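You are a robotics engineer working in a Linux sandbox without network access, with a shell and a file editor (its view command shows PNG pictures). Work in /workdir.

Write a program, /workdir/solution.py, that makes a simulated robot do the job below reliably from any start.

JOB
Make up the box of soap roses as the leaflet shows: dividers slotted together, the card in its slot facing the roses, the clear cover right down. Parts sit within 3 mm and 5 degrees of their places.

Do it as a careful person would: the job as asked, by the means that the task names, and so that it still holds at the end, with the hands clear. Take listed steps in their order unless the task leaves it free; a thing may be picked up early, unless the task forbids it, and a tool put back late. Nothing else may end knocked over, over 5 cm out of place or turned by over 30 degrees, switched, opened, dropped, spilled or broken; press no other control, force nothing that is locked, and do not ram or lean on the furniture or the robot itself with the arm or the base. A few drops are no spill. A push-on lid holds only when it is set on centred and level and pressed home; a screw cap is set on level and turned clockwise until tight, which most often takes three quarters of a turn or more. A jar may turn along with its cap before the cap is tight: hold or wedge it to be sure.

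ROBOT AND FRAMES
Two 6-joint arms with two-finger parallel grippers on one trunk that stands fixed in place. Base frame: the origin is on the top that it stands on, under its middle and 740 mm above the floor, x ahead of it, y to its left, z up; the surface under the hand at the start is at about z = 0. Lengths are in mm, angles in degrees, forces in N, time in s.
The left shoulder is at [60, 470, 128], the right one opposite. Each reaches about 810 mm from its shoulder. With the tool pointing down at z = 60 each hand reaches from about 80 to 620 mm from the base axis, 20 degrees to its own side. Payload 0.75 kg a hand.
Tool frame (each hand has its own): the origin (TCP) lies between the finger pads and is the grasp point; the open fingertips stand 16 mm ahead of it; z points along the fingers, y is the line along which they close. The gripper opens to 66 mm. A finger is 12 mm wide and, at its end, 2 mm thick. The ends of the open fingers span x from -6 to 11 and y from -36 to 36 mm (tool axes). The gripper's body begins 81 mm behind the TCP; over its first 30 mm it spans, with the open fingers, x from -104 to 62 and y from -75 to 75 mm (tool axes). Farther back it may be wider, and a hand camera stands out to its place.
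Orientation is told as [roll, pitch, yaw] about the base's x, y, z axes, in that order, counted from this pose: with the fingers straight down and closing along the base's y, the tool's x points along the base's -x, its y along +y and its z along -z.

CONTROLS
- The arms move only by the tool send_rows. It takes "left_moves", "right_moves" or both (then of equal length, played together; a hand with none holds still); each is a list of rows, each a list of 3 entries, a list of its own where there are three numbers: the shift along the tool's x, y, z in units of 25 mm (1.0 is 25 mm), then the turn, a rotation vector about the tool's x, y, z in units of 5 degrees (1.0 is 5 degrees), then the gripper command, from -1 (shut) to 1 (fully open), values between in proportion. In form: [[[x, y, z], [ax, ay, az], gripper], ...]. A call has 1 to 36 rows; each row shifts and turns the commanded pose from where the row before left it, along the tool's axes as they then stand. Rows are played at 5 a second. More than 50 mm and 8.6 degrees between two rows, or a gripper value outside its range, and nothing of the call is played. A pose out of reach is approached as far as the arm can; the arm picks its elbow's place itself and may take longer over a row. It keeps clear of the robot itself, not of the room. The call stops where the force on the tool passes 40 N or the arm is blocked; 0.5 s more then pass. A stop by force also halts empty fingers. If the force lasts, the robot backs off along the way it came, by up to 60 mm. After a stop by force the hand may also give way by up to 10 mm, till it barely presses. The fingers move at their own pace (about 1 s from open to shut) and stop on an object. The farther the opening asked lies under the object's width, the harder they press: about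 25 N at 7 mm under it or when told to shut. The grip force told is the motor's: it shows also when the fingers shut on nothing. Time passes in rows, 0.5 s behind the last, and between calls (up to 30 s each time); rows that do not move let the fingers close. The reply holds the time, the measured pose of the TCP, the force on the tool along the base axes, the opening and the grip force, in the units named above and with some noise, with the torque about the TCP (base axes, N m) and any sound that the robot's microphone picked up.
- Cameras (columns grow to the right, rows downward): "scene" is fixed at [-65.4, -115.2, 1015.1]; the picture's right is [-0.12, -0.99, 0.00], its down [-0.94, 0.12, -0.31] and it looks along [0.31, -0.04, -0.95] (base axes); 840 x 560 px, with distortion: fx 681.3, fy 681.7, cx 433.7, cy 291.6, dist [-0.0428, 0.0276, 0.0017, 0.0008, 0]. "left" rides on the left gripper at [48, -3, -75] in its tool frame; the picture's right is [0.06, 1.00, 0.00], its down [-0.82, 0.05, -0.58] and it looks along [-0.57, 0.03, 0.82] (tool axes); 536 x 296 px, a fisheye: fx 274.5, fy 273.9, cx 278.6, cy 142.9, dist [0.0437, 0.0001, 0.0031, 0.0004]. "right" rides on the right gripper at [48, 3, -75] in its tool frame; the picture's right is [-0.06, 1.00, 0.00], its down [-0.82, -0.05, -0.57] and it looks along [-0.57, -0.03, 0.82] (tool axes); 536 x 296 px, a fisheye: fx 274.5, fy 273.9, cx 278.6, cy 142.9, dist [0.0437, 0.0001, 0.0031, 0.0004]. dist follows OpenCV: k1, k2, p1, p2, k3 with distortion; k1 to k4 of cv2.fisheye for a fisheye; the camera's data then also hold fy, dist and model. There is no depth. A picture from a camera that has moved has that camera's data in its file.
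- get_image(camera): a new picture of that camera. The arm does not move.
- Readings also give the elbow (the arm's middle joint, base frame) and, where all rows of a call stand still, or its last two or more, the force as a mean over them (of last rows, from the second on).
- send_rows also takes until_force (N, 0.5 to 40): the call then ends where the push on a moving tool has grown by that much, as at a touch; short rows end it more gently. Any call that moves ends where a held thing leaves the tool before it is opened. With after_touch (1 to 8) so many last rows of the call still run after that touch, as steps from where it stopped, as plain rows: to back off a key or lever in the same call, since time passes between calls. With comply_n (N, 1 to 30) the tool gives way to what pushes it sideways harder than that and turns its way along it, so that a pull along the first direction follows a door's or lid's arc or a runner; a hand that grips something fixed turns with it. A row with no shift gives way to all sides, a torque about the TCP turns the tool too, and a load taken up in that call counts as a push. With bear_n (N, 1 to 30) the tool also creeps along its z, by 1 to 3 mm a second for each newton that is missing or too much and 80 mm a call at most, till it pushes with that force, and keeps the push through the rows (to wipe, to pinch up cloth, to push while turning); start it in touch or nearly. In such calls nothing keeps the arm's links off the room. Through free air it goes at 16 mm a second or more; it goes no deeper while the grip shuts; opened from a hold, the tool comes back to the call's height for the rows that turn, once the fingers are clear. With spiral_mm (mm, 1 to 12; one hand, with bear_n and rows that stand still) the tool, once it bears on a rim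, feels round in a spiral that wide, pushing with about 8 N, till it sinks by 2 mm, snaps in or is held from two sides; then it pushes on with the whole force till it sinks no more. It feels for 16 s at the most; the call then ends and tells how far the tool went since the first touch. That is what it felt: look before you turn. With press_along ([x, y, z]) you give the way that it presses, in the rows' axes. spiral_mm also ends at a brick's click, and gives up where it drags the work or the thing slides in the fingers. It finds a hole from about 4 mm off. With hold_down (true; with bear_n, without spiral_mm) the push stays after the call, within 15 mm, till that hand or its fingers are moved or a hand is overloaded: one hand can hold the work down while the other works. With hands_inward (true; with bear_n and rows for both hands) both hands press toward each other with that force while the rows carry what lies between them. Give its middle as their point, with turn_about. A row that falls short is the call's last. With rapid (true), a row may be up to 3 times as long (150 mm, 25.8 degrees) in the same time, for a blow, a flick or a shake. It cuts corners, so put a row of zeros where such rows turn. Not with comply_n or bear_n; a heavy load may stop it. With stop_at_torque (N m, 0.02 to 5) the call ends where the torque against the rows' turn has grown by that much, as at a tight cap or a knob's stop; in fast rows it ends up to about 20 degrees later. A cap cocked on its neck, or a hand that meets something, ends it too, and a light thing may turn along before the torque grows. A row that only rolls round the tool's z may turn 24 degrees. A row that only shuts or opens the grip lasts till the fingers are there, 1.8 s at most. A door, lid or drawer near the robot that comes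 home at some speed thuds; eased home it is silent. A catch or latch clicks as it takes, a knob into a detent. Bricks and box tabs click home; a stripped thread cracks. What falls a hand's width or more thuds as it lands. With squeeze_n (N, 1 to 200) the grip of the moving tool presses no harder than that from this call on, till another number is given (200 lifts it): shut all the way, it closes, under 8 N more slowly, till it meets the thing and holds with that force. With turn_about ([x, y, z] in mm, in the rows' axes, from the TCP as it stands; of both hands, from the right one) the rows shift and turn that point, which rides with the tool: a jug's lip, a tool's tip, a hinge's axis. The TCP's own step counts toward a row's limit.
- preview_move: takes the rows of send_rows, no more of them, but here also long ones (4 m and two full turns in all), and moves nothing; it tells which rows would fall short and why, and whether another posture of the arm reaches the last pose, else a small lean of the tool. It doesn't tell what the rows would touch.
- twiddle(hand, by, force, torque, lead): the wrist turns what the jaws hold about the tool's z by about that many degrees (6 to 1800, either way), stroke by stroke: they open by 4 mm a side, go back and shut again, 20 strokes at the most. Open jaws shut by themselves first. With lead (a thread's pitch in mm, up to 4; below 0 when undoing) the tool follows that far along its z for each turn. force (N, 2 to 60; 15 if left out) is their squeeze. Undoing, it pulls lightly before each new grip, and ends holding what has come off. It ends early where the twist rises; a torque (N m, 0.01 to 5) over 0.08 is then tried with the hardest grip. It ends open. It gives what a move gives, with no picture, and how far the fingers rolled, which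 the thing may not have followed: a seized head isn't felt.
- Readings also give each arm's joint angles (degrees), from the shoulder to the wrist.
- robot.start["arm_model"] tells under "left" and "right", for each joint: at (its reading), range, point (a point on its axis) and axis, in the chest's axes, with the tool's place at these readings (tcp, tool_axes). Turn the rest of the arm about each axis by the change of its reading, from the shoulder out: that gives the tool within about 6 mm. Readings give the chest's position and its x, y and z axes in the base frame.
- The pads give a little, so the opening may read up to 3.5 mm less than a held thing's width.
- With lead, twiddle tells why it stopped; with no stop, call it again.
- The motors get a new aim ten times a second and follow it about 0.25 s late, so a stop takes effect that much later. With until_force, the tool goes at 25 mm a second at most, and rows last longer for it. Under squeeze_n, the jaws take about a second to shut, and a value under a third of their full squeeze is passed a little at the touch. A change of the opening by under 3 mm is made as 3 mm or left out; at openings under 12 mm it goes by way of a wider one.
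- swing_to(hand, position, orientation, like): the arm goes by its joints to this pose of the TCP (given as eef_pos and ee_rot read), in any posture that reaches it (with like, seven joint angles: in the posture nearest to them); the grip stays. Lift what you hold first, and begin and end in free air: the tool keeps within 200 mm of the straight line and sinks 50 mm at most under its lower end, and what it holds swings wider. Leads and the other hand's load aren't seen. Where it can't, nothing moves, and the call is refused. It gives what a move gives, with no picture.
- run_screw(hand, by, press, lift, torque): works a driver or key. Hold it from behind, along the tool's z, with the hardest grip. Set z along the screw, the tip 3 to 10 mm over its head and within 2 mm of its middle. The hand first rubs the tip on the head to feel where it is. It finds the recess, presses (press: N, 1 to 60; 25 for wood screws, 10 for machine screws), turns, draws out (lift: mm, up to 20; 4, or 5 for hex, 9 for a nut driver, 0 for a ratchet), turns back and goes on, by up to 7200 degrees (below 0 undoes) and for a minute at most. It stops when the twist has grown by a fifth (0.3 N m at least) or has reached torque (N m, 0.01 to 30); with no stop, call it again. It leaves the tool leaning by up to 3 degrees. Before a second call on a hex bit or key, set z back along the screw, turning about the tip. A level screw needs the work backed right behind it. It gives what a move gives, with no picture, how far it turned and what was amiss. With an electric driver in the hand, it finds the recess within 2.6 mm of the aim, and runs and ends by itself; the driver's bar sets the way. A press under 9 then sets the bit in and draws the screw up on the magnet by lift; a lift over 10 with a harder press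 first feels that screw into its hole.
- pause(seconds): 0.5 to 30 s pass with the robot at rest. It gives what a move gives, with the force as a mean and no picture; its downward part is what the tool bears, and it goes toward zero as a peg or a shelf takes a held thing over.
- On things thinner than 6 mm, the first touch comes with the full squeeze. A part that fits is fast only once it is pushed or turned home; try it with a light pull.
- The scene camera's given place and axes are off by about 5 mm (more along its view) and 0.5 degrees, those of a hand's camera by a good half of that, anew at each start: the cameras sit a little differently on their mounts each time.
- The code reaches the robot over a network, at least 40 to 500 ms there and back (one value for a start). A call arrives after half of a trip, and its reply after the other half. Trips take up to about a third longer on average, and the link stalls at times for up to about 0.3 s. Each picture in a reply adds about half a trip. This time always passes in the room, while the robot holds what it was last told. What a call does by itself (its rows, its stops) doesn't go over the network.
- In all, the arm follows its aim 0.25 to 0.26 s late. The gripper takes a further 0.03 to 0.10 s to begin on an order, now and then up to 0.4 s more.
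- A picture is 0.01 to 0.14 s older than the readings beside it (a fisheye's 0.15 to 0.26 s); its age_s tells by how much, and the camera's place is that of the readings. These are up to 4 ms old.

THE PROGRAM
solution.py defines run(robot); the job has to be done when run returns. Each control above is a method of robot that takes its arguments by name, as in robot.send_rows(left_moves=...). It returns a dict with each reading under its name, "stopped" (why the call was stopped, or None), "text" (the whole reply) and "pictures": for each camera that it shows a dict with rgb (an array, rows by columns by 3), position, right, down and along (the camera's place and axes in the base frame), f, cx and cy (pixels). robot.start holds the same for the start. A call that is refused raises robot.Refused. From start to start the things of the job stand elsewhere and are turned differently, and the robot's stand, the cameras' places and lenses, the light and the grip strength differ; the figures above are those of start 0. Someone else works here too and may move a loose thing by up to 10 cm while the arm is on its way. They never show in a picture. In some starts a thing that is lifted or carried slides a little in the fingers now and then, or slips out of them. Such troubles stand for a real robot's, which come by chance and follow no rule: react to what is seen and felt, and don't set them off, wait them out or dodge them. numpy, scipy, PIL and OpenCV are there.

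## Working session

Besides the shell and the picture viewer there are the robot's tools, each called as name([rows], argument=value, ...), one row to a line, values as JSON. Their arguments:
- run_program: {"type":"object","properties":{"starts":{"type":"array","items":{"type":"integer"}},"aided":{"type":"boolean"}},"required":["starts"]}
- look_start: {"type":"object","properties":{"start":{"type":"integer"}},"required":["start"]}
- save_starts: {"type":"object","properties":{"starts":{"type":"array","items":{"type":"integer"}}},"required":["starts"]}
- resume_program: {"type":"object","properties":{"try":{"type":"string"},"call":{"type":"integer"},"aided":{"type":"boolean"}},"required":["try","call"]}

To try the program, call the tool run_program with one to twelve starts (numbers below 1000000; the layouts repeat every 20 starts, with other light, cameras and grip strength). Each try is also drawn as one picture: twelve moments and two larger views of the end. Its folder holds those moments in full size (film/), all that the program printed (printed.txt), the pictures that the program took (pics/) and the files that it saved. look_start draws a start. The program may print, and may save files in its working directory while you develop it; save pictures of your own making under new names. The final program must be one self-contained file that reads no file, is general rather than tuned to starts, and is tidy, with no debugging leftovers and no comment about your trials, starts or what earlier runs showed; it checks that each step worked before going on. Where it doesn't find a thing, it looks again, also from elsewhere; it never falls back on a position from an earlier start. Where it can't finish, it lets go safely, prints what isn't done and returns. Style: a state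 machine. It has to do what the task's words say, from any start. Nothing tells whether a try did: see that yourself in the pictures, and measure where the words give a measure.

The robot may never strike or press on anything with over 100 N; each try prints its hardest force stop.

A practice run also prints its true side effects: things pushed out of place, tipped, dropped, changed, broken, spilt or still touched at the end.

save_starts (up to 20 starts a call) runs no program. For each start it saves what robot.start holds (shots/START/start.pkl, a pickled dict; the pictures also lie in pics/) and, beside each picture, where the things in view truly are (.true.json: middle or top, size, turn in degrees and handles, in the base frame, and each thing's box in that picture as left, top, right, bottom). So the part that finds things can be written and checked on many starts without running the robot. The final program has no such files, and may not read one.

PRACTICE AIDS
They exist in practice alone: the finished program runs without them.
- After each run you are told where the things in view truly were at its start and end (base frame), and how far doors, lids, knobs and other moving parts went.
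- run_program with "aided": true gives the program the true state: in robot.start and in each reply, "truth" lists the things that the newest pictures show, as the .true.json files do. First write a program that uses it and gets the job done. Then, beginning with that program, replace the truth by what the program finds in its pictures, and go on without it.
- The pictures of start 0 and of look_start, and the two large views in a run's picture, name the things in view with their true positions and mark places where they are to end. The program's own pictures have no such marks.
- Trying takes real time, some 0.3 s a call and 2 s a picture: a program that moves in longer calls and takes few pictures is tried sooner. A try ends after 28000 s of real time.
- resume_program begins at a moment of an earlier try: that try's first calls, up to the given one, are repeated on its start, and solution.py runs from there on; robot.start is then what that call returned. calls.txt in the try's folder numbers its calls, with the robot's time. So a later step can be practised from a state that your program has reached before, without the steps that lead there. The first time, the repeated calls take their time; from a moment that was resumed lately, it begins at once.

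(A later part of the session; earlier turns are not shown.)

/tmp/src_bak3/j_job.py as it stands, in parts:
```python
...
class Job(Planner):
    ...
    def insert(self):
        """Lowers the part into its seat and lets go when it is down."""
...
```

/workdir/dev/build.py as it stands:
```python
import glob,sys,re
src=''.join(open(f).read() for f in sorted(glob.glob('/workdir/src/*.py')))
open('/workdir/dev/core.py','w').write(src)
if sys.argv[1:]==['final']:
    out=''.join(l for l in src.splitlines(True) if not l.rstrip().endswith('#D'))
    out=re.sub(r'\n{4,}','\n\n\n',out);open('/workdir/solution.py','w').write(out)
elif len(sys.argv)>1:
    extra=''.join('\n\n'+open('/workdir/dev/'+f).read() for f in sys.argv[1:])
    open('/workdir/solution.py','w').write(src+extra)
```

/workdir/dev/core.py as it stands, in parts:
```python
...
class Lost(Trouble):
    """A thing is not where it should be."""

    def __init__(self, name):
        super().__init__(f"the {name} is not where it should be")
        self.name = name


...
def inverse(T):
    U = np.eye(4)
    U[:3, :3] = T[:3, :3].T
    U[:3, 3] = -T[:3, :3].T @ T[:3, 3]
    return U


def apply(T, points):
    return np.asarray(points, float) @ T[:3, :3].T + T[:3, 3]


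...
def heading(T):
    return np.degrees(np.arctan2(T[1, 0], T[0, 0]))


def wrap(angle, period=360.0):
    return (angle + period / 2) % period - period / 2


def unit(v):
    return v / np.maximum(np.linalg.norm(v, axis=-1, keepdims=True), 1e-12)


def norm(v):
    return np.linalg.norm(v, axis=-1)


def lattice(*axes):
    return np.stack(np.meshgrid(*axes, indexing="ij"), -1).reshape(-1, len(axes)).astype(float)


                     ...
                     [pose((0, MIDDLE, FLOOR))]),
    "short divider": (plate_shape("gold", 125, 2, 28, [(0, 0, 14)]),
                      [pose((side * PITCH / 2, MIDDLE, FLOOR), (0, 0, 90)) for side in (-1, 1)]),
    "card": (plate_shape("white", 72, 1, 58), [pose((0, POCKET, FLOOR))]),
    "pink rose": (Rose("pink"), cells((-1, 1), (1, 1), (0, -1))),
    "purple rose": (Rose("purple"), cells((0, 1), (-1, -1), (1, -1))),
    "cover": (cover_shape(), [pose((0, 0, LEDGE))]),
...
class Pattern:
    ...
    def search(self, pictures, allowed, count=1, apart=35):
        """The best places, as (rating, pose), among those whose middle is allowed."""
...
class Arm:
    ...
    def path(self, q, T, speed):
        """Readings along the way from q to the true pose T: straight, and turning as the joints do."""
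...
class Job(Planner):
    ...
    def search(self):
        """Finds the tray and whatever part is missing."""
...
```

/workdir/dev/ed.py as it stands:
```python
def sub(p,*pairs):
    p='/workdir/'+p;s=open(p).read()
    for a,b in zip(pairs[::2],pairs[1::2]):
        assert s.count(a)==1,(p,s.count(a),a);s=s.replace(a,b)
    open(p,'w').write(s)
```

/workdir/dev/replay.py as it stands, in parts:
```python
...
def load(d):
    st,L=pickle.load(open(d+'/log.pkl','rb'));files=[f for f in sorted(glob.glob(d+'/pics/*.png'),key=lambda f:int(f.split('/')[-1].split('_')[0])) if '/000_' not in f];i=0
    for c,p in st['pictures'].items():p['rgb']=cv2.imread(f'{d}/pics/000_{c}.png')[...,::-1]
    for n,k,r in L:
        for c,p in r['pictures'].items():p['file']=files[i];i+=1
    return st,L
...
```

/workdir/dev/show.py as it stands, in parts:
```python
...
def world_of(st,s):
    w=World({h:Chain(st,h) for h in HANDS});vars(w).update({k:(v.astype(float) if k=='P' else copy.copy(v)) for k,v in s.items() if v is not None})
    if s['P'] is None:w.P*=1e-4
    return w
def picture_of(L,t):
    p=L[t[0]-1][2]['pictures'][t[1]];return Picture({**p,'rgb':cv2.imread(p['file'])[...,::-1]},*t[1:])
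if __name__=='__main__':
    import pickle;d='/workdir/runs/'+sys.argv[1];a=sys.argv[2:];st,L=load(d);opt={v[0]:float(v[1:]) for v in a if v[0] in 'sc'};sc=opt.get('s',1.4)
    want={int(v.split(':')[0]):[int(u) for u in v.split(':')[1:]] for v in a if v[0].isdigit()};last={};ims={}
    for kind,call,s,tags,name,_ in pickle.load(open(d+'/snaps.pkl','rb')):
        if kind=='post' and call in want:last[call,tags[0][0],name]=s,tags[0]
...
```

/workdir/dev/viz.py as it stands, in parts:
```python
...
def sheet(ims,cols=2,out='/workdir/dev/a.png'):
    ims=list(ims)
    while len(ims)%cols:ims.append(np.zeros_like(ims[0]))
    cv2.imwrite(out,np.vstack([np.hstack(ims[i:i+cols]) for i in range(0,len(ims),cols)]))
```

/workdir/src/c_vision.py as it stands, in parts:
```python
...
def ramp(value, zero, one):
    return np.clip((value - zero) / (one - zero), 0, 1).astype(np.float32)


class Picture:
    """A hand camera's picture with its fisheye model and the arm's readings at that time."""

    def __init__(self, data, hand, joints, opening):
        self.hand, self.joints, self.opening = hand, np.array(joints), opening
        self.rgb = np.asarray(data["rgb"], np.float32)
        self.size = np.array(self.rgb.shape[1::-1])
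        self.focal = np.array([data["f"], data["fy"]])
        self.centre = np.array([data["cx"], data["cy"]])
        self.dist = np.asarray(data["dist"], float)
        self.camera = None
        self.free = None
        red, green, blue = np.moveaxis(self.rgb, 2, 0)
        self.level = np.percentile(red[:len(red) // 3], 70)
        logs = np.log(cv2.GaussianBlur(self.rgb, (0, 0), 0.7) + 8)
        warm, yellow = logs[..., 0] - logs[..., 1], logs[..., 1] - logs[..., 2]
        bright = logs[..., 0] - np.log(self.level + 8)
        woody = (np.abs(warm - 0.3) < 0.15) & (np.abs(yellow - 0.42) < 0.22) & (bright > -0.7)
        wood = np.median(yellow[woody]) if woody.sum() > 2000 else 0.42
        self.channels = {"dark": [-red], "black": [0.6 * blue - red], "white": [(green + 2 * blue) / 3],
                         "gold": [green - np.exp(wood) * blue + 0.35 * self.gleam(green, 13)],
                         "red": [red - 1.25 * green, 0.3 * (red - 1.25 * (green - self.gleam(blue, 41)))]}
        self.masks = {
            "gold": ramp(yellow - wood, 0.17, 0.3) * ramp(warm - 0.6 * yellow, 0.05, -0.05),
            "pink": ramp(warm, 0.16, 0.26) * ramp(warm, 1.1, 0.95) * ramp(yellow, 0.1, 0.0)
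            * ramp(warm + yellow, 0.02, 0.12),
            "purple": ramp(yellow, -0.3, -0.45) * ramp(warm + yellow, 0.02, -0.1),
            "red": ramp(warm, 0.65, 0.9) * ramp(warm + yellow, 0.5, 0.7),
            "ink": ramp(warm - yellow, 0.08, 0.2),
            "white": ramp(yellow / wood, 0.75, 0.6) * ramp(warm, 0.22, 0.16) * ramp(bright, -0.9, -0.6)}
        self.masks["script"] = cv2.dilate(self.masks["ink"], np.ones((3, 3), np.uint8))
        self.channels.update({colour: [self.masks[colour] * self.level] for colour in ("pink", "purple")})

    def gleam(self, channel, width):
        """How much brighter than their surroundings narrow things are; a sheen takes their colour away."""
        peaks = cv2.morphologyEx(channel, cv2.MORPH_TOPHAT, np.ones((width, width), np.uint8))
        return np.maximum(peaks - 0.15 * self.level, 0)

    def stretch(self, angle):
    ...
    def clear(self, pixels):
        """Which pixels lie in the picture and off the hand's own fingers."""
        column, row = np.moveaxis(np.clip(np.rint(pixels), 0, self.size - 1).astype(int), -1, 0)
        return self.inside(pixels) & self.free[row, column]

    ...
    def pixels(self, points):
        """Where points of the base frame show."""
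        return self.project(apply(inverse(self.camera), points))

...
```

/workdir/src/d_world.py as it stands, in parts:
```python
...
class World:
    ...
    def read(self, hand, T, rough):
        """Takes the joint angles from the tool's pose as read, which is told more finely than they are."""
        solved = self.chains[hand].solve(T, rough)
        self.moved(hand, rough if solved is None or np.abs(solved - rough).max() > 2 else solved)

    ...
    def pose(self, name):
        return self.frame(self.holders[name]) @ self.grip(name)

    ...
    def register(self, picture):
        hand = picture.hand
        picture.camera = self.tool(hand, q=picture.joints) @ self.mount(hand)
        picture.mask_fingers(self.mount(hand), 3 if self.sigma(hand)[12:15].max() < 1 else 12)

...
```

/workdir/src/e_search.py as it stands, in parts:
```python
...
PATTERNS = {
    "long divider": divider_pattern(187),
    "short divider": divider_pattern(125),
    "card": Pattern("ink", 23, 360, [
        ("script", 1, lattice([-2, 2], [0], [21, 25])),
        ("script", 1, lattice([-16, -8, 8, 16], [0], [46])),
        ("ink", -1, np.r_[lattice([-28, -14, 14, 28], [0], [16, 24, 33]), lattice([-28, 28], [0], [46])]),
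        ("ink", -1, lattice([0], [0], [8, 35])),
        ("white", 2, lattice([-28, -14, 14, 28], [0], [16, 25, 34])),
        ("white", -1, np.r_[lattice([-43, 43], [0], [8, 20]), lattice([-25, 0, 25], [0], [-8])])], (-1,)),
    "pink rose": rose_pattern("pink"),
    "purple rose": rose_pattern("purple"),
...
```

View /workdir/start0/pics/000_scene.png

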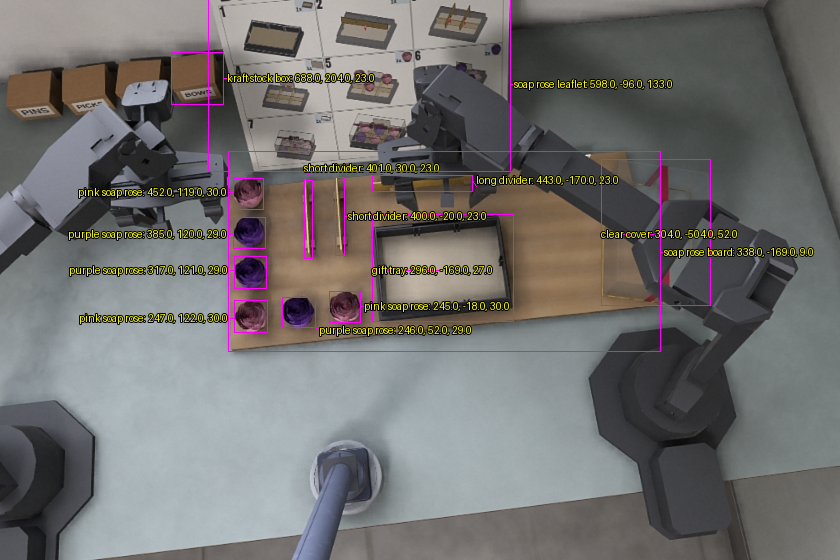

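```bash
cd /workdir && ls shots shots/3 shots/3/pics; cat dev/off.py dev/load.py; python - <<'E'
import json,glob,cv2,numpy as np
ims=[]
for s in range(20):
    f=glob.glob(f'shots/{s}/pics/*scene.png')
    if not f: continue
    t=json.load(open(f[0].replace('.png','.true.json')))
    if s==0: print(type(t), (t if isinstance(t,list) else list(t.values())[0])[:2] if not isinstance(t,dict) or isinstance(list(t.values())[0],list) else t.keys())
E
```

```text
shots:
0
1
10
11
12
13
14
15
16
17
18
19
2
3
4
5
6
7
8
9

shots/3:
pics
start.pkl

shots/3/pics:
000_left.json
000_left.png
000_left.true.json
000_right.json
000_right.png
000_right.true.json
000_scene.json
000_scene.png
000_scene.true.json
"""Offline helpers: pictures of a run with the joints of both arms."""
import sys,json;sys.path.insert(0,'/workdir/dev')
import core as C;from core import *;from viz import *;from replay import load
np.set_printoptions(precision=2,suppress=True,linewidth=200)
C.say=lambda *a,**k:None
def pictures(run):
    st,L=load('/workdir/runs/'+run);ch={h:Chain(st,h) for h in HANDS};last=st;out={}
    for i,(n,k,r) in enumerate(L,1):
        if 'left_eef_pos' in r:last=r
        for h,p in r['pictures'].items():
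            if h=='scene':continue
            q={g:ch[g].solve(read_pose(last,g),np.array(last[g+'_joint angles'])[Chain.JOINTS]) for g in HANDS}
            pic=Picture({**p,'rgb':cv2.imread(p['file'])[...,::-1]},h,q[h],last[h+'_gripper_width']);pic.all=q;pic.truth=r.get('truth');out[i]=pic
    return st,ch,out
def true_pose(things,name,k=0):
    t=[t for t in things if name in t['name']][k];return pose((*t['centre'][:2],9),(0,0,t['yaw']))
import sys,pickle,glob,json,time;sys.path.insert(0,'/workdir/dev')
import core as C;from core import *;from viz import *
np.set_printoptions(precision=2,suppress=True,linewidth=200)
def load_pics(run,s):
    st=pickle.load(open(f'/workdir/shots/{s}/start.pkl','rb'));ch={h:Chain(st,h) for h in HANDS};out=[]
    for f in sorted(glob.glob(f'/workdir/runs/{run}_start{s}/pics/*.png')):
        h=f[:-4].split('_')[-1]
        if h=='scene' or '/000_' in f:continue
        d=json.load(open(f[:-3]+'json'));d['rgb']=cv2.imread(f)[...,::-1];Cm=pose(d['position']);u,_,v=np.linalg.svd(np.array([d['right'],d['down'],d['along']]).T);Cm[:3,:3]=u@v
        out.append(Picture(d,h,ch[h].reach(Cm@inverse(ch[h].mount)),66))
    th={}
    for c in('scene','right','left'):
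        for t in json.load(open(f'/workdir/shots/{s}/pics/000_{c}.true.json'))['things']:th[t['name'],tuple(t['centre'])]=t
    return st,ch,out,list(th.values())
def maskview(p):
    m=p.masks;im=np.zeros_like(p.rgb)
    for k,c in dict(black=(60,60,60),white=(200,200,200),gold=(0,220,255),pink=(200,150,255),purple=(255,0,120),red=(0,0,255)).items():im=im*(1-m[k][...,None])+m[k][...,None]*c
    return im.astype(np.uint8)
<class 'dict'> dict_keys(['time_s', 'things'])
```

```bash
cd /workdir && cat dev/viz.py; python - <<'E'
import json,glob,cv2,numpy as np
ims=[]
for s in range(20):
    f=glob.glob(f'shots/{s}/pics/*scene.png')[0]
    t=json.load(open(f.replace('.png','.true.json')))['things']
    l=[x for x in t if 'leaflet' in x['name']][0]
    if s==0: print(l)
    b=l.get('box') or l.get('bbox')
    im=cv2.imread(f); x0,y0,x1,y1=[int(v) for v in b]
    c=im[max(y0,0):y1,max(x0,0):x1]
    c=cv2.resize(c,(400,240),interpolation=cv2.INTER_CUBIC);cv2.putText(c,str(s),(5,20),0,.7,(0,0,255),2);ims.append(c)
cv2.imwrite('dev/a.png',np.vstack([np.hstack(ims[i:i+4]) for i in range(0,20,4)]))
E
```

```text
import numpy as np,cv2
def overlay(C,w,pic,names,s=1.5,mask=True,base=None):
    im=base if base is not None else cv2.resize(np.ascontiguousarray(pic.rgb[...,::-1]).astype(np.uint8),None,fx=s,fy=s,interpolation=cv2.INTER_CUBIC)
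    poses=w.in_camera(pic.hand,[None]+list(w.anchors),w.x)
    if mask:
        cs,_=cv2.findContours(cv2.resize((~pic.free).astype(np.uint8),None,fx=s,fy=s,interpolation=cv2.INTER_NEAREST),cv2.RETR_LIST,cv2.CHAIN_APPROX_NONE);cv2.drawContours(im,cs,-1,(160,90,0),1)
    for n in list(names)+sorted(getattr(w,'fixtures',()) if 'tray' in names else ()):
        P,N=w.outline(pic,n,poses)[:2]
        if not len(P):continue
        uv=pic.project(C.apply(poses[n],P));col=C.SHAPES[n].colour if n else 'dark'
        o,g=pic.find_edges(col,uv,N,np.full(len(P),2.5))
        for p,ok in zip(uv,(abs(o)<1)&(g>C.LEAST_STEP[col])):
            cv2.circle(im,tuple(((p+.5)*s-.5).round().astype(int)),1,(0,255,0) if ok else (0,0,255),-1)
    return im
def sheet(ims,cols=2,out='/workdir/dev/a.png'):
    ims=list(ims)
    while len(ims)%cols:ims.append(np.zeros_like(ims[0]))
    cv2.imwrite(out,np.vstack([np.hstack(ims[i:i+cols]) for i in range(0,len(ims),cols)]))
{'name': 'soap rose leaflet', 'centre': [598.0, -96.0, 133.0], 'size': [420.0, 193.0, 265.0], 'yaw': -91.0, 'tilt': 0, 'foot_top_z': [0.0, 265.0], 'box': [208, -6, 510, 171]}
```

View /workdir/dev/a.png

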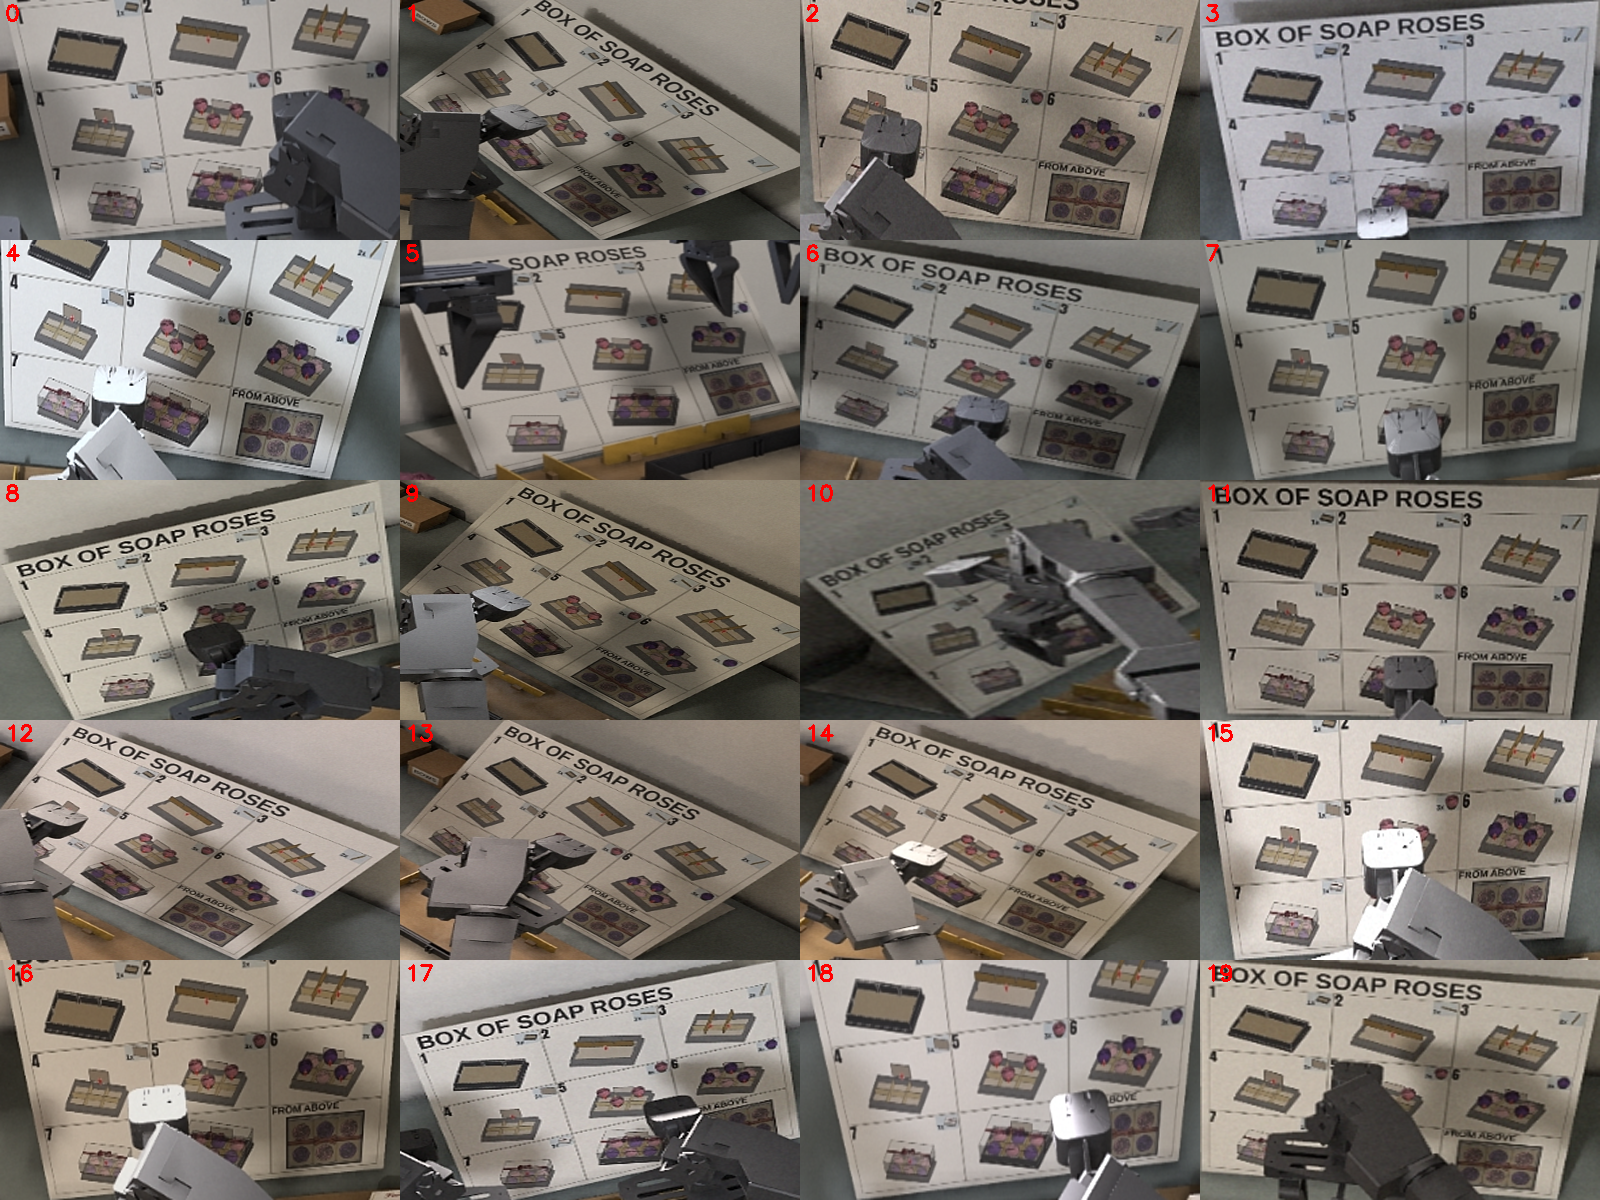

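```bash
cd /workdir && cp -r src /tmp/src_bak4 && cat dev/ed.py && for r in 018_start14 018_start7 018_start17 018_start2; do echo $r; grep -E "search card|search cover|== (search|choose)|!!" runs/$r/debug.txt | head -24; done
```

```text
def sub(p,*pairs):
    p='/workdir/'+p;s=open(p).read()
    for a,b in zip(pairs[::2],pairs[1::2]):
        assert s.count(a)==1,(p,s.count(a),a);s=s.replace(a,b)
    open(p,'w').write(s)
018_start14
[0] == search
[24] search cover 0.95 [ 331.49 -406.57    0.7 ] [ 0. -3.]
[24] search card 0.66 [ 458.32 -384.68 -100.38] [-1. -2.]
[27] search card 0.63 [ 462.77 -384.53  -56.47] [ 4. -2.]
[30] search card 0.62 [ 459.8 -386.9  -98.7] [ 1. -4.]
[32] search card 0.62 [ 459.7 -387.   -98.8] [ 1. -4.]
[35] search card 0.55 [ 459.71 -386.23  -83.14] [ 1. -3.]
[37] search card 0.61 [ 460.13 -385.41  -89.89] [ 1. -2.]
[37] !! not found: card
[37] == search
[51] search card 0.67 [ 458.67 -384.3  -103.02] [-0. -1.]
[54] search card 0.68 [ 465.7  -385.93  -59.83] [ 7. -3.]
[57] search card 0.61 [ 460.  -383.7 -100. ] [ 1. -1.]
[59] search card 0.56 [ 474.53 -394.35 -163.07] [ 16. -11.]
[62] search card 0.53 [221.82 584.18  19.42] [-237.  967.]
[65] search card 0.48 [235.02 619.54  42.13] [-224. 1003.]
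[68] search card 0.53 [ 462.62 -382.39   -8.53] [4. 1.]
[68] !! not found: card
[68] == search
[82] search card 0.67 [ 458.78 -384.57 -102.59] [-0. -2.]
[85] search card 0.61 [ 475. -385.  -26.] [16. -2.]
[88] search card 0.6 [ 475.   -384.65  -23.65] [16. -2.]
[90] search card 0.55 [219.07 584.7   11.72] [-240.  968.]
[92] search card 0.47 [232.47 621.83  38.41] [-227. 1005.]
018_start7
[0] == search
[24] search cover 0.9 [ 334.33 -395.94    1.18] [2. 0.]
[24] search card 0.58 [ 460.05 -372.81  -96.02] [0. 1.]
[27] search card 0.54 [ 465.   -372.65  -53.  ] [5. 1.]
[30] search card 0.49 [ 464.72 -385.07  -24.73] [  5. -11.]
[32] search card 0.59 [ 461.53 -373.28  -90.  ] [2. 1.]
[35] search card 0.51 [ 460.45 -374.1   -89.1 ] [ 0. -0.]
[37] search card 0.51 [ 462.53 -375.17 -158.02] [ 3. -1.]
[37] !! not found: card
[37] == search
[51] search card 0.53 [ 460.   -369.7   -71.15] [0. 4.]
[54] search card 0.55 [ 465. -375.  -51.] [ 5. -1.]
[57] search card 0.57 [ 461.47 -374.27  -91.39] [ 1. -0.]
[59] search card 0.57 [ 461.6  -374.24  -92.23] [ 2. -0.]
[62] search card 0.51 [ 463.28 -376.1  -153.07] [ 3. -2.]
[64] search card 0.49 [ 462.29 -373.87 -154.7 ] [2. 0.]
[64] !! not found: card
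[64] == search
[78] search card 0.53 [ 460.12 -370.35 -135.93] [0. 4.]
[81] search card 0.83 [ 461.61 -374.46  -93.31] [ 2. -0.]
[83] == choose
[118] == choose
[154] == choose
[191] == choose
018_start17
[0] == search
[24] search cover 0.89 [ 320.   -401.65    0.35] [ 3. -1.]
[24] search card 0.65 [ 449.37 -384.37  -86.44] [3. 1.]
[27] search card 0.56 [ 450.7  -387.85  -89.88] [ 5. -3.]
[30] search card 0.58 [ 309.4   126.23 -105.87] [-137.  511.]
[32] search card 0.45 [ 245.7    70.67 -103.4 ] [-200.  456.]
[34] search card 0.59 [ 450.   -384.86  -86.44] [4. 0.]
[37] search card 0.57 [ 465.7 -394.8 -164.8] [ 20. -10.]
[39] search card 0.54 [ 450.77 -384.94  -86.93] [5. 0.]
[39] !! not found: card
[39] == search
[53] search card 0.65 [ 449.9  -384.94  -87.25] [4. 0.]
[56] search card 0.84 [ 450.8  -385.25  -97.8 ] [ 5. -0.]
[58] == choose
[94] == choose
[129] == choose
[171] == choose
[210] == choose
[239] == choose
[269] == choose
[291] == choose
[321] == choose
[355] == choose
[374] == choose
018_start2
[0] == search
[24] search cover 1.0 [ 308.67 -426.75  127.45] [10.  4.]
[24] search card 0.82 [ 419.51 -324.32  -93.13] [9. 8.]
[27] == choose
[61] == choose
[98] == choose
[140] == choose
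[171] == choose
[203] == choose
[237] == choose
[255] == choose
[282] == choose
[311] == choose
[340] == choose
[359] == choose
[397] == choose
[430] == choose
[470] == choose
```

```bash
cd /workdir && export OMP_NUM_THREADS=1 OPENBLAS_NUM_THREADS=1 && python dev/build.py && cat > dev/t16.py <<'E'
"""card search offline: collects (world, pictures) of the first search of each run"""
import sys;sys.path.insert(0,'/workdir/dev')
from show import *
import pickle,re,glob
def first_search(run):
    d='/workdir/runs/'+run;st,L=load(d);txt=open(d+'/debug.txt').read()
    end=int(re.search(r'\[(\d+)\] == choose',txt)[1]);S=[s for s in pickle.load(open(d+'/snaps.pkl','rb')) if s[0]=='post' and s[1]<=end]
    tags={}
    for s in S:tags[s[3][0][0]]=s[3][0]
    w=world_of(st,S[-1][2]);pics={k:picture_of(L,t) for k,t in tags.items() if k}
    for p in pics.values():w.register(p)
    return st,w,pics
if __name__=='__main__':
    ims=[]
    for run in sys.argv[1:]:
        st,w,pics=first_search(run);T=w.pose('card');row=[]
        for k,p in pics.items():
            c=p.pixels(apply(T,[(0,0,30)]))[0];d=p.camera[:3,3]-apply(T,(0,0,30));face=-(unit(d)@T[:3,1])
            if p.clear(c) and face>0.15:
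                size=int(2*55*274/norm(d));size=max(size,30)
                im=np.ascontiguousarray(p.rgb[...,::-1]).astype(np.uint8);m=(np.dstack([p.masks['white'],p.masks['red'],p.masks['ink']])*255).astype(np.uint8)
                a=np.vstack([cv2.resize(cv2.getRectSubPix(x,(size,size),tuple(c.astype(float))),(150,150),interpolation=cv2.INTER_CUBIC) for x in (im,m)])
                cv2.putText(a,f'{run[9:]}:{k}',(2,12),0,.45,(0,255,255),1);row.append(a)
        ims+=row[:5]
    sheet(ims,10)
E
python dev/t16.py 018_start14 018_start7 018_start17 018_start2 018_start1 018_start4 018_start6 018_start9 018_start11 018_start12 018_start13 018_start15
```

```text
(no output)
```

View /workdir/dev/a.png

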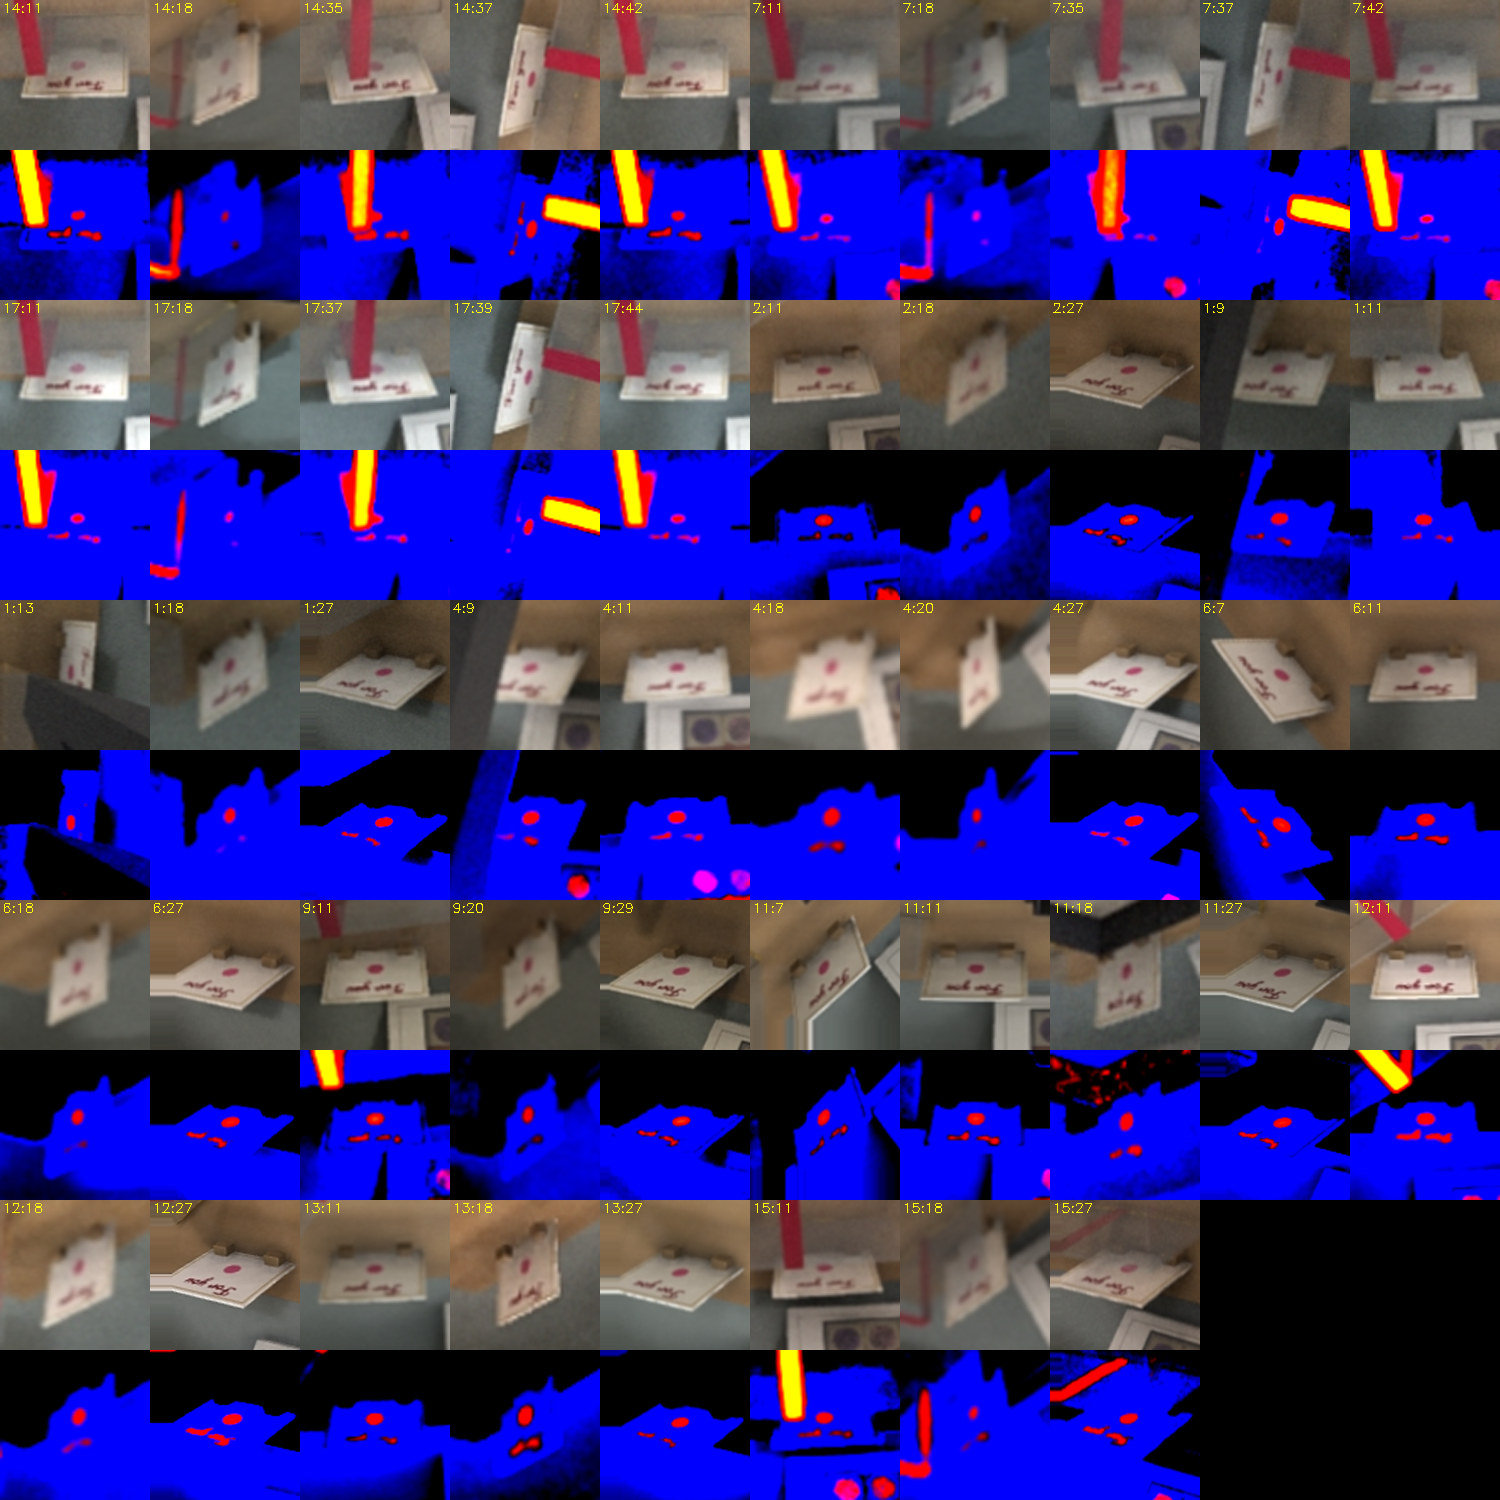

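```bash
cd /workdir && export OMP_NUM_THREADS=1 OPENBLAS_NUM_THREADS=1 && python - <<'E'
import sys;sys.path.insert(0,'dev')
from ed import sub
sub('src/c_vision.py','''            "ink": ramp(warm - yellow, 0.08, 0.2),
            "white": ramp(yellow / wood, 0.75, 0.6) * ramp(warm, 0.22, 0.16) * ramp(bright, -0.9, -0.6)}
        self.masks["script"] = cv2.dilate(self.masks["ink"], np.ones((3, 3), np.uint8))
''','''            "white": ramp(pale - cv2.GaussianBlur(pale, (0, 0), 16), -0.02, 0.06) * ramp(yellow / wood, 0.85, 0.7)}
        self.ribbon = spread(self.masks["red"], 9) > 0.8
        self.masks["ink"] = ramp(narrow(warm - yellow, 15), 0.07, 0.16) * spread(self.masks["white"], 7) * ~self.ribbon
        self.masks["script"] = spread(self.masks["ink"], 3)
''','''        bright = logs[..., 0] - np.log(self.level + 8)
''','''        bright, pale = logs[..., 0] - np.log(self.level + 8), logs[..., 1:].mean(2)
''','''        peaks = cv2.morphologyEx(channel, cv2.MORPH_TOPHAT, np.ones((width, width), np.uint8))
        return np.maximum(peaks - 0.15 * self.level, 0)
''','''        return np.maximum(narrow(channel, width) - 0.15 * self.level, 0)
''','''class Picture:
''','''def spread(image, width):
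    return cv2.dilate(image, np.ones((width, width), np.uint8))


def narrow(image, width):
    """How far the image rises above its surroundings in places narrower than the width."""
    return cv2.morphologyEx(image, cv2.MORPH_TOPHAT, np.ones((width, width), np.uint8))


class Picture:
''')
E
python dev/build.py && python dev/t16.py 018_start14 018_start7 018_start17 018_start2 018_start1 018_start4 018_start6 018_start9 018_start11 018_start12 018_start13 018_start15
```

```text
(no output)
```

View /workdir/dev/a.png

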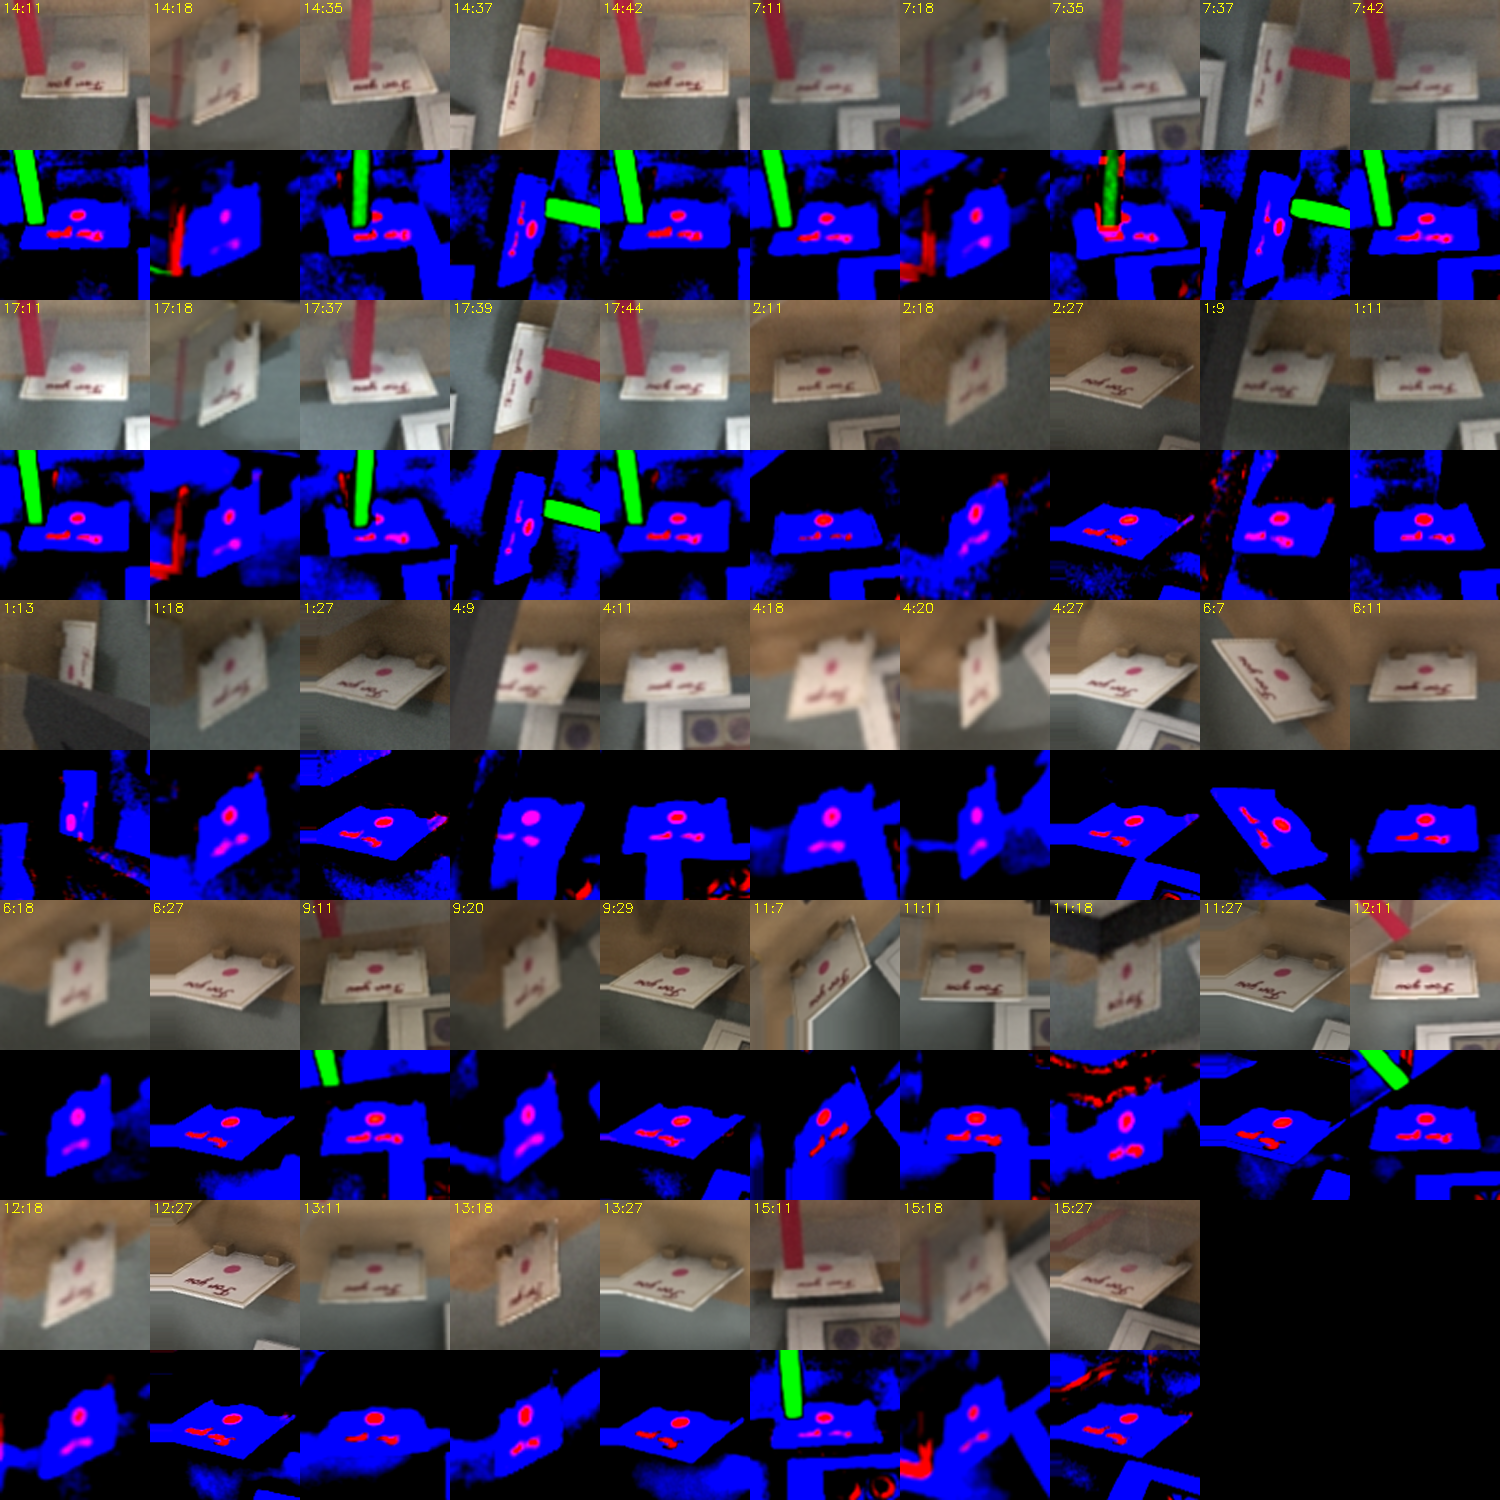

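```bash
cd /workdir && export OMP_NUM_THREADS=1 OPENBLAS_NUM_THREADS=1 && python - <<'E'
import sys;sys.path.insert(0,'dev')
from ed import sub
sub('src/c_vision.py','''        self.ribbon = spread(self.masks["red"], 9) > 0.8
        self.masks["ink"] = ramp(narrow(warm - yellow, 15), 0.07, 0.16) * spread(self.masks["white"], 7) * ~self.ribbon
''','''        paper = spread(self.masks["white"], 7) * (spread(self.masks["red"], 9) < 0.8)
        self.masks["ink"] = ramp(narrow(warm - yellow, 15), 0.07, 0.16) * paper
''')
sub('src/e_search.py','''        ("ink", -1, np.r_[lattice([-28, -14, 14, 28], [0], [16, 24, 33]), lattice([-28, 28], [0], [46])]),
        ("ink", -1, lattice([0], [0], [8, 35])),
        ("white", 2, lattice([-28, -14, 14, 28], [0], [16, 25, 34])),
        ("white", -1, np.r_[lattice([-43, 43], [0], [8, 20]), lattice([-25, 0, 25], [0], [-8])])], (-1,)),
''','''        ("ink", -1, np.r_[lattice([-28, -14, 14, 28], [0], [16, 24, 33]), lattice([0], [0], [8, 35])]),
        ("white", 2, np.r_[lattice([-30, -14, 14, 30], [0], [16, 25, 34]), lattice([-30, 30], [0], [44, 52])]),
        ("white", -1.5, np.r_[lattice([-44, 44], [0], [10, 28, 46]), lattice([-25, 0, 25], [0], [-9, 68])])], (-1,)),
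''')
E
python dev/build.py && cat > dev/t17.py <<'E'
import sys;sys.path.insert(0,'/workdir/dev')
from t16 import *
import time
for run in sys.argv[1:]:
    st,w,pics=first_search(run);tr=[t for t in st['truth'] if 'card' in t['name']] if st.get('truth') else None
    T=w.pose('card');L=w.pose('long divider');B=pose(L[:3,3],(0,0,heading(L)+180*(L[0,1]<0)))
    def vacant(places):
        pts=np.c_[places,np.full(len(places),29)];bl=47+.36*29-apply(inverse(pose((425,0,9),(0,0,-90))),pts)[:,1]
        return (places[:,0]>70)&(bl>-30)&(abs(places[:,1])<700)
    ks=sorted(pics);out=[]
    for label,ps in [('all',[pics[k] for k in ks if k<=24])]+[(k,[pics[k]]) for k in ks if 24<k<60]:
        t=time.time();R=PATTERNS['card'].search(ps,vacant,3)
        good=[(r,U) for r,U in R if norm(U[:2,3]-T[:2,3])<20];bad=max([r for r,U in R if norm(U[:2,3]-T[:2,3])>=20],default=0)
        out.append(f"{label}:"+(f"{good[0][0]:.2f}/{norm(good[0][1][:2,3]-T[:2,3]):.0f}/{wrap(heading(good[0][1])-heading(T)):.0f}" if good else '-')+f" x{bad:.2f}")
    print(run[2:],' | '.join(out))
E
python dev/t17.py $(cd runs; ls -d 018*) & python dev/t17.py $(cd runs; ls -d 017*) > /tmp/o2; wait; cat /tmp/o2
```

```text
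8_start1 all:0.95/2/-0 x0.63 | 27:0.96/2/-3 x0.32
8_start11 all:0.87/1/3 x0.53 | 27:0.92/2/5 x0.42
8_start12 all:0.94/1/-2 x0.62 | 27:0.94/2/-1 x0.38
8_start13 all:0.85/1/3 x0.56 | 27:0.93/3/3 x0.38
8_start14 all:0.82/4/-8 x0.56 | 30:- x0.51 | 32:- x0.54 | 35:0.82/3/1 x0.47 | 37:0.99/4/2 x0.34 | 40:- x0.57 | 42:0.87/4/4 x0.42 | 44:- x0.22 | 46:- x0.49 | 49:- x0.67 | 51:- x0.65 | 57:- x0.58 | 59:- x0.57
8_start15 all:0.85/3/-12 x0.67 | 27:0.96/3/-9 x0.60
8_start17 all:0.86/2/8 x0.55 | 30:- x0.52 | 34:- x0.58 | 37:0.90/4/2 x0.32 | 39:0.95/2/7 x0.50 | 42:- x0.51 | 44:0.89/2/12 x0.48 | 46:- x0.25 | 48:- x0.57 | 51:- x0.61 | 53:- x0.57 | 58:- x0.34
8_start2 all:0.90/1/2 x0.50 | 27:0.94/3/5 x0.36
8_start4 all:0.87/3/5 x0.63 | 27:0.92/1/7 x0.37
8_start6 all:0.96/1/-1 x0.50 | 27:0.92/2/3 x0.43
8_start7 all:0.83/2/8 x0.61 | 30:- x0.44 | 32:- x0.50 | 35:0.78/2/-5 x0.44 | 37:0.91/3/0 x0.35 | 40:- x0.46 | 42:0.88/2/11 x0.38 | 44:- x0.22 | 46:- x0.50 | 49:- x0.62 | 51:- x0.69 | 57:- x0.48 | 59:- x0.53
8_start9 all:0.95/2/-2 x0.59 | 26:- x0.56 | 29:0.96/1/-1 x0.49Traceback (most recent call last):
  File "/workdir/dev/t17.py", line 5, in <module>
    st,w,pics=first_search(run);tr=[t for t in st['truth'] if 'card' in t['name']] if st.get('truth') else None
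              ~~~~~~~~~~~~^^^^^
  File "/workdir/dev/t16.py", line 7, in first_search
    end=int(re.search(r'\[(\d+)\] == choose',txt)[1]);S=[s for s in pickle.load(open(d+'/snaps.pkl','rb')) if s[0]=='post' and s[1]<=end]
                                                                                ~~~~^^^^^^^^^^^^^^^^^^^^^
FileNotFoundError: [Errno 2] No such file or directory: '/workdir/runs/017_start0/snaps.pkl'
```

```bash
cd /workdir && for d in runs/018*; do echo "${d:9}: $(grep -E 'confirm .* (False|None)|!!' $d/debug.txt | grep -v 'tray None' | sed 's/confirm //; s/long divider/L/g; s/short divider /S/g; s/pink rose /P/g; s/purple rose /V/g; s/is not where it should be/LOST/' | tr '\n' ';' | cut -c1-1500)"; done
```

```text
start1: [183] card False 42/77 38/40 4/37;[194] P1 False 0/60 0/30 0/30;[194] P1 False 0/60 0/30 0/30 x4;[194] !! the P1 LOST;[468] cover False 89/129 11/46 78/83;[468] cover False 88/130 10/47 78/83 x4;[468] !! the cover LOST;
start11: [86] S1 False 15/30 0/0 15/30;[247] P3 False 0/60 0/29 0/31;[247] P3 False 0/60 0/29 0/31 x4;[247] !! the P3 LOST;
start12: [136] !! the S1 has caught on an edge;
start13: [288] V3 False 0/60 0/30 0/30;[288] V3 False 0/60 0/30 0/30 x4;[288] !! the V3 LOST;[410] cover False 5/39 5/5 0/34;
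start14: [37] !! not found: card;[68] !! not found: card;[97] !! not found: card;[124] !! not found: card;[158] L False 24/57 0/3 24/54;[158] L False 30/61 3/3 27/58 x4;[158] !! the L LOST;[162] L False 31/61 3/3 28/58;[162] L False 41/98 3/3 38/95 x4;[162] !! the L LOST;[178] !! the L has caught on an edge;[209] S1 False 37/76 0/3 37/73;[588] cover False 1/39 1/5 0/34;[588] cover None 6/17 0/0 6/17 x4;[588] !! the cover LOST;[591] cover False 0/39 0/5 0/34;[591] cover False 0/39 0/5 0/34 x4;[591] !! the cover LOST;[608] cover False 84/105 5/24 79/81;[619] cover False 81/159 4/33 77/126;[619] cover False 83/160 5/33 78/127 x4;[619] !! the cover LOST;[622] tray False 137/326 59/105 78/221;[622] tray False 153/324 54/103 98/220 x4;[629] cover False 0/41 0/5 0/36;[629] cover False 0/41 0/5 0/36 x4;[629] !! the cover LOST;[637] cover False 4/41 4/5 0/36;[637] cover False 4/41 4/5 0/36 x4;[637] !! the cover LOST;[647] tray False 108/234 16/82 91/152;[647] tray False 109/234 16/82 93/152 x4;[647] !! the tray LOST;[675] !! the tray LOST;
start15: [150] card False 38/72 3/3 35/69;[572] cover False 84/101 3/19 81/82;
start17: [39] !! not found: card;
start2: 
start4: 
start6: [150] card False 17/43 0/3 17/40;[324] V3 False 0/60 0/30 0/30;[324] V3 False 0/60 0/30 0/30 x4;[324] !! the V3 LOST;
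start7: [37] !! not found: card;[64] !! not found: card;
start9: [146] card False 14/30 0/3 14/27;
```

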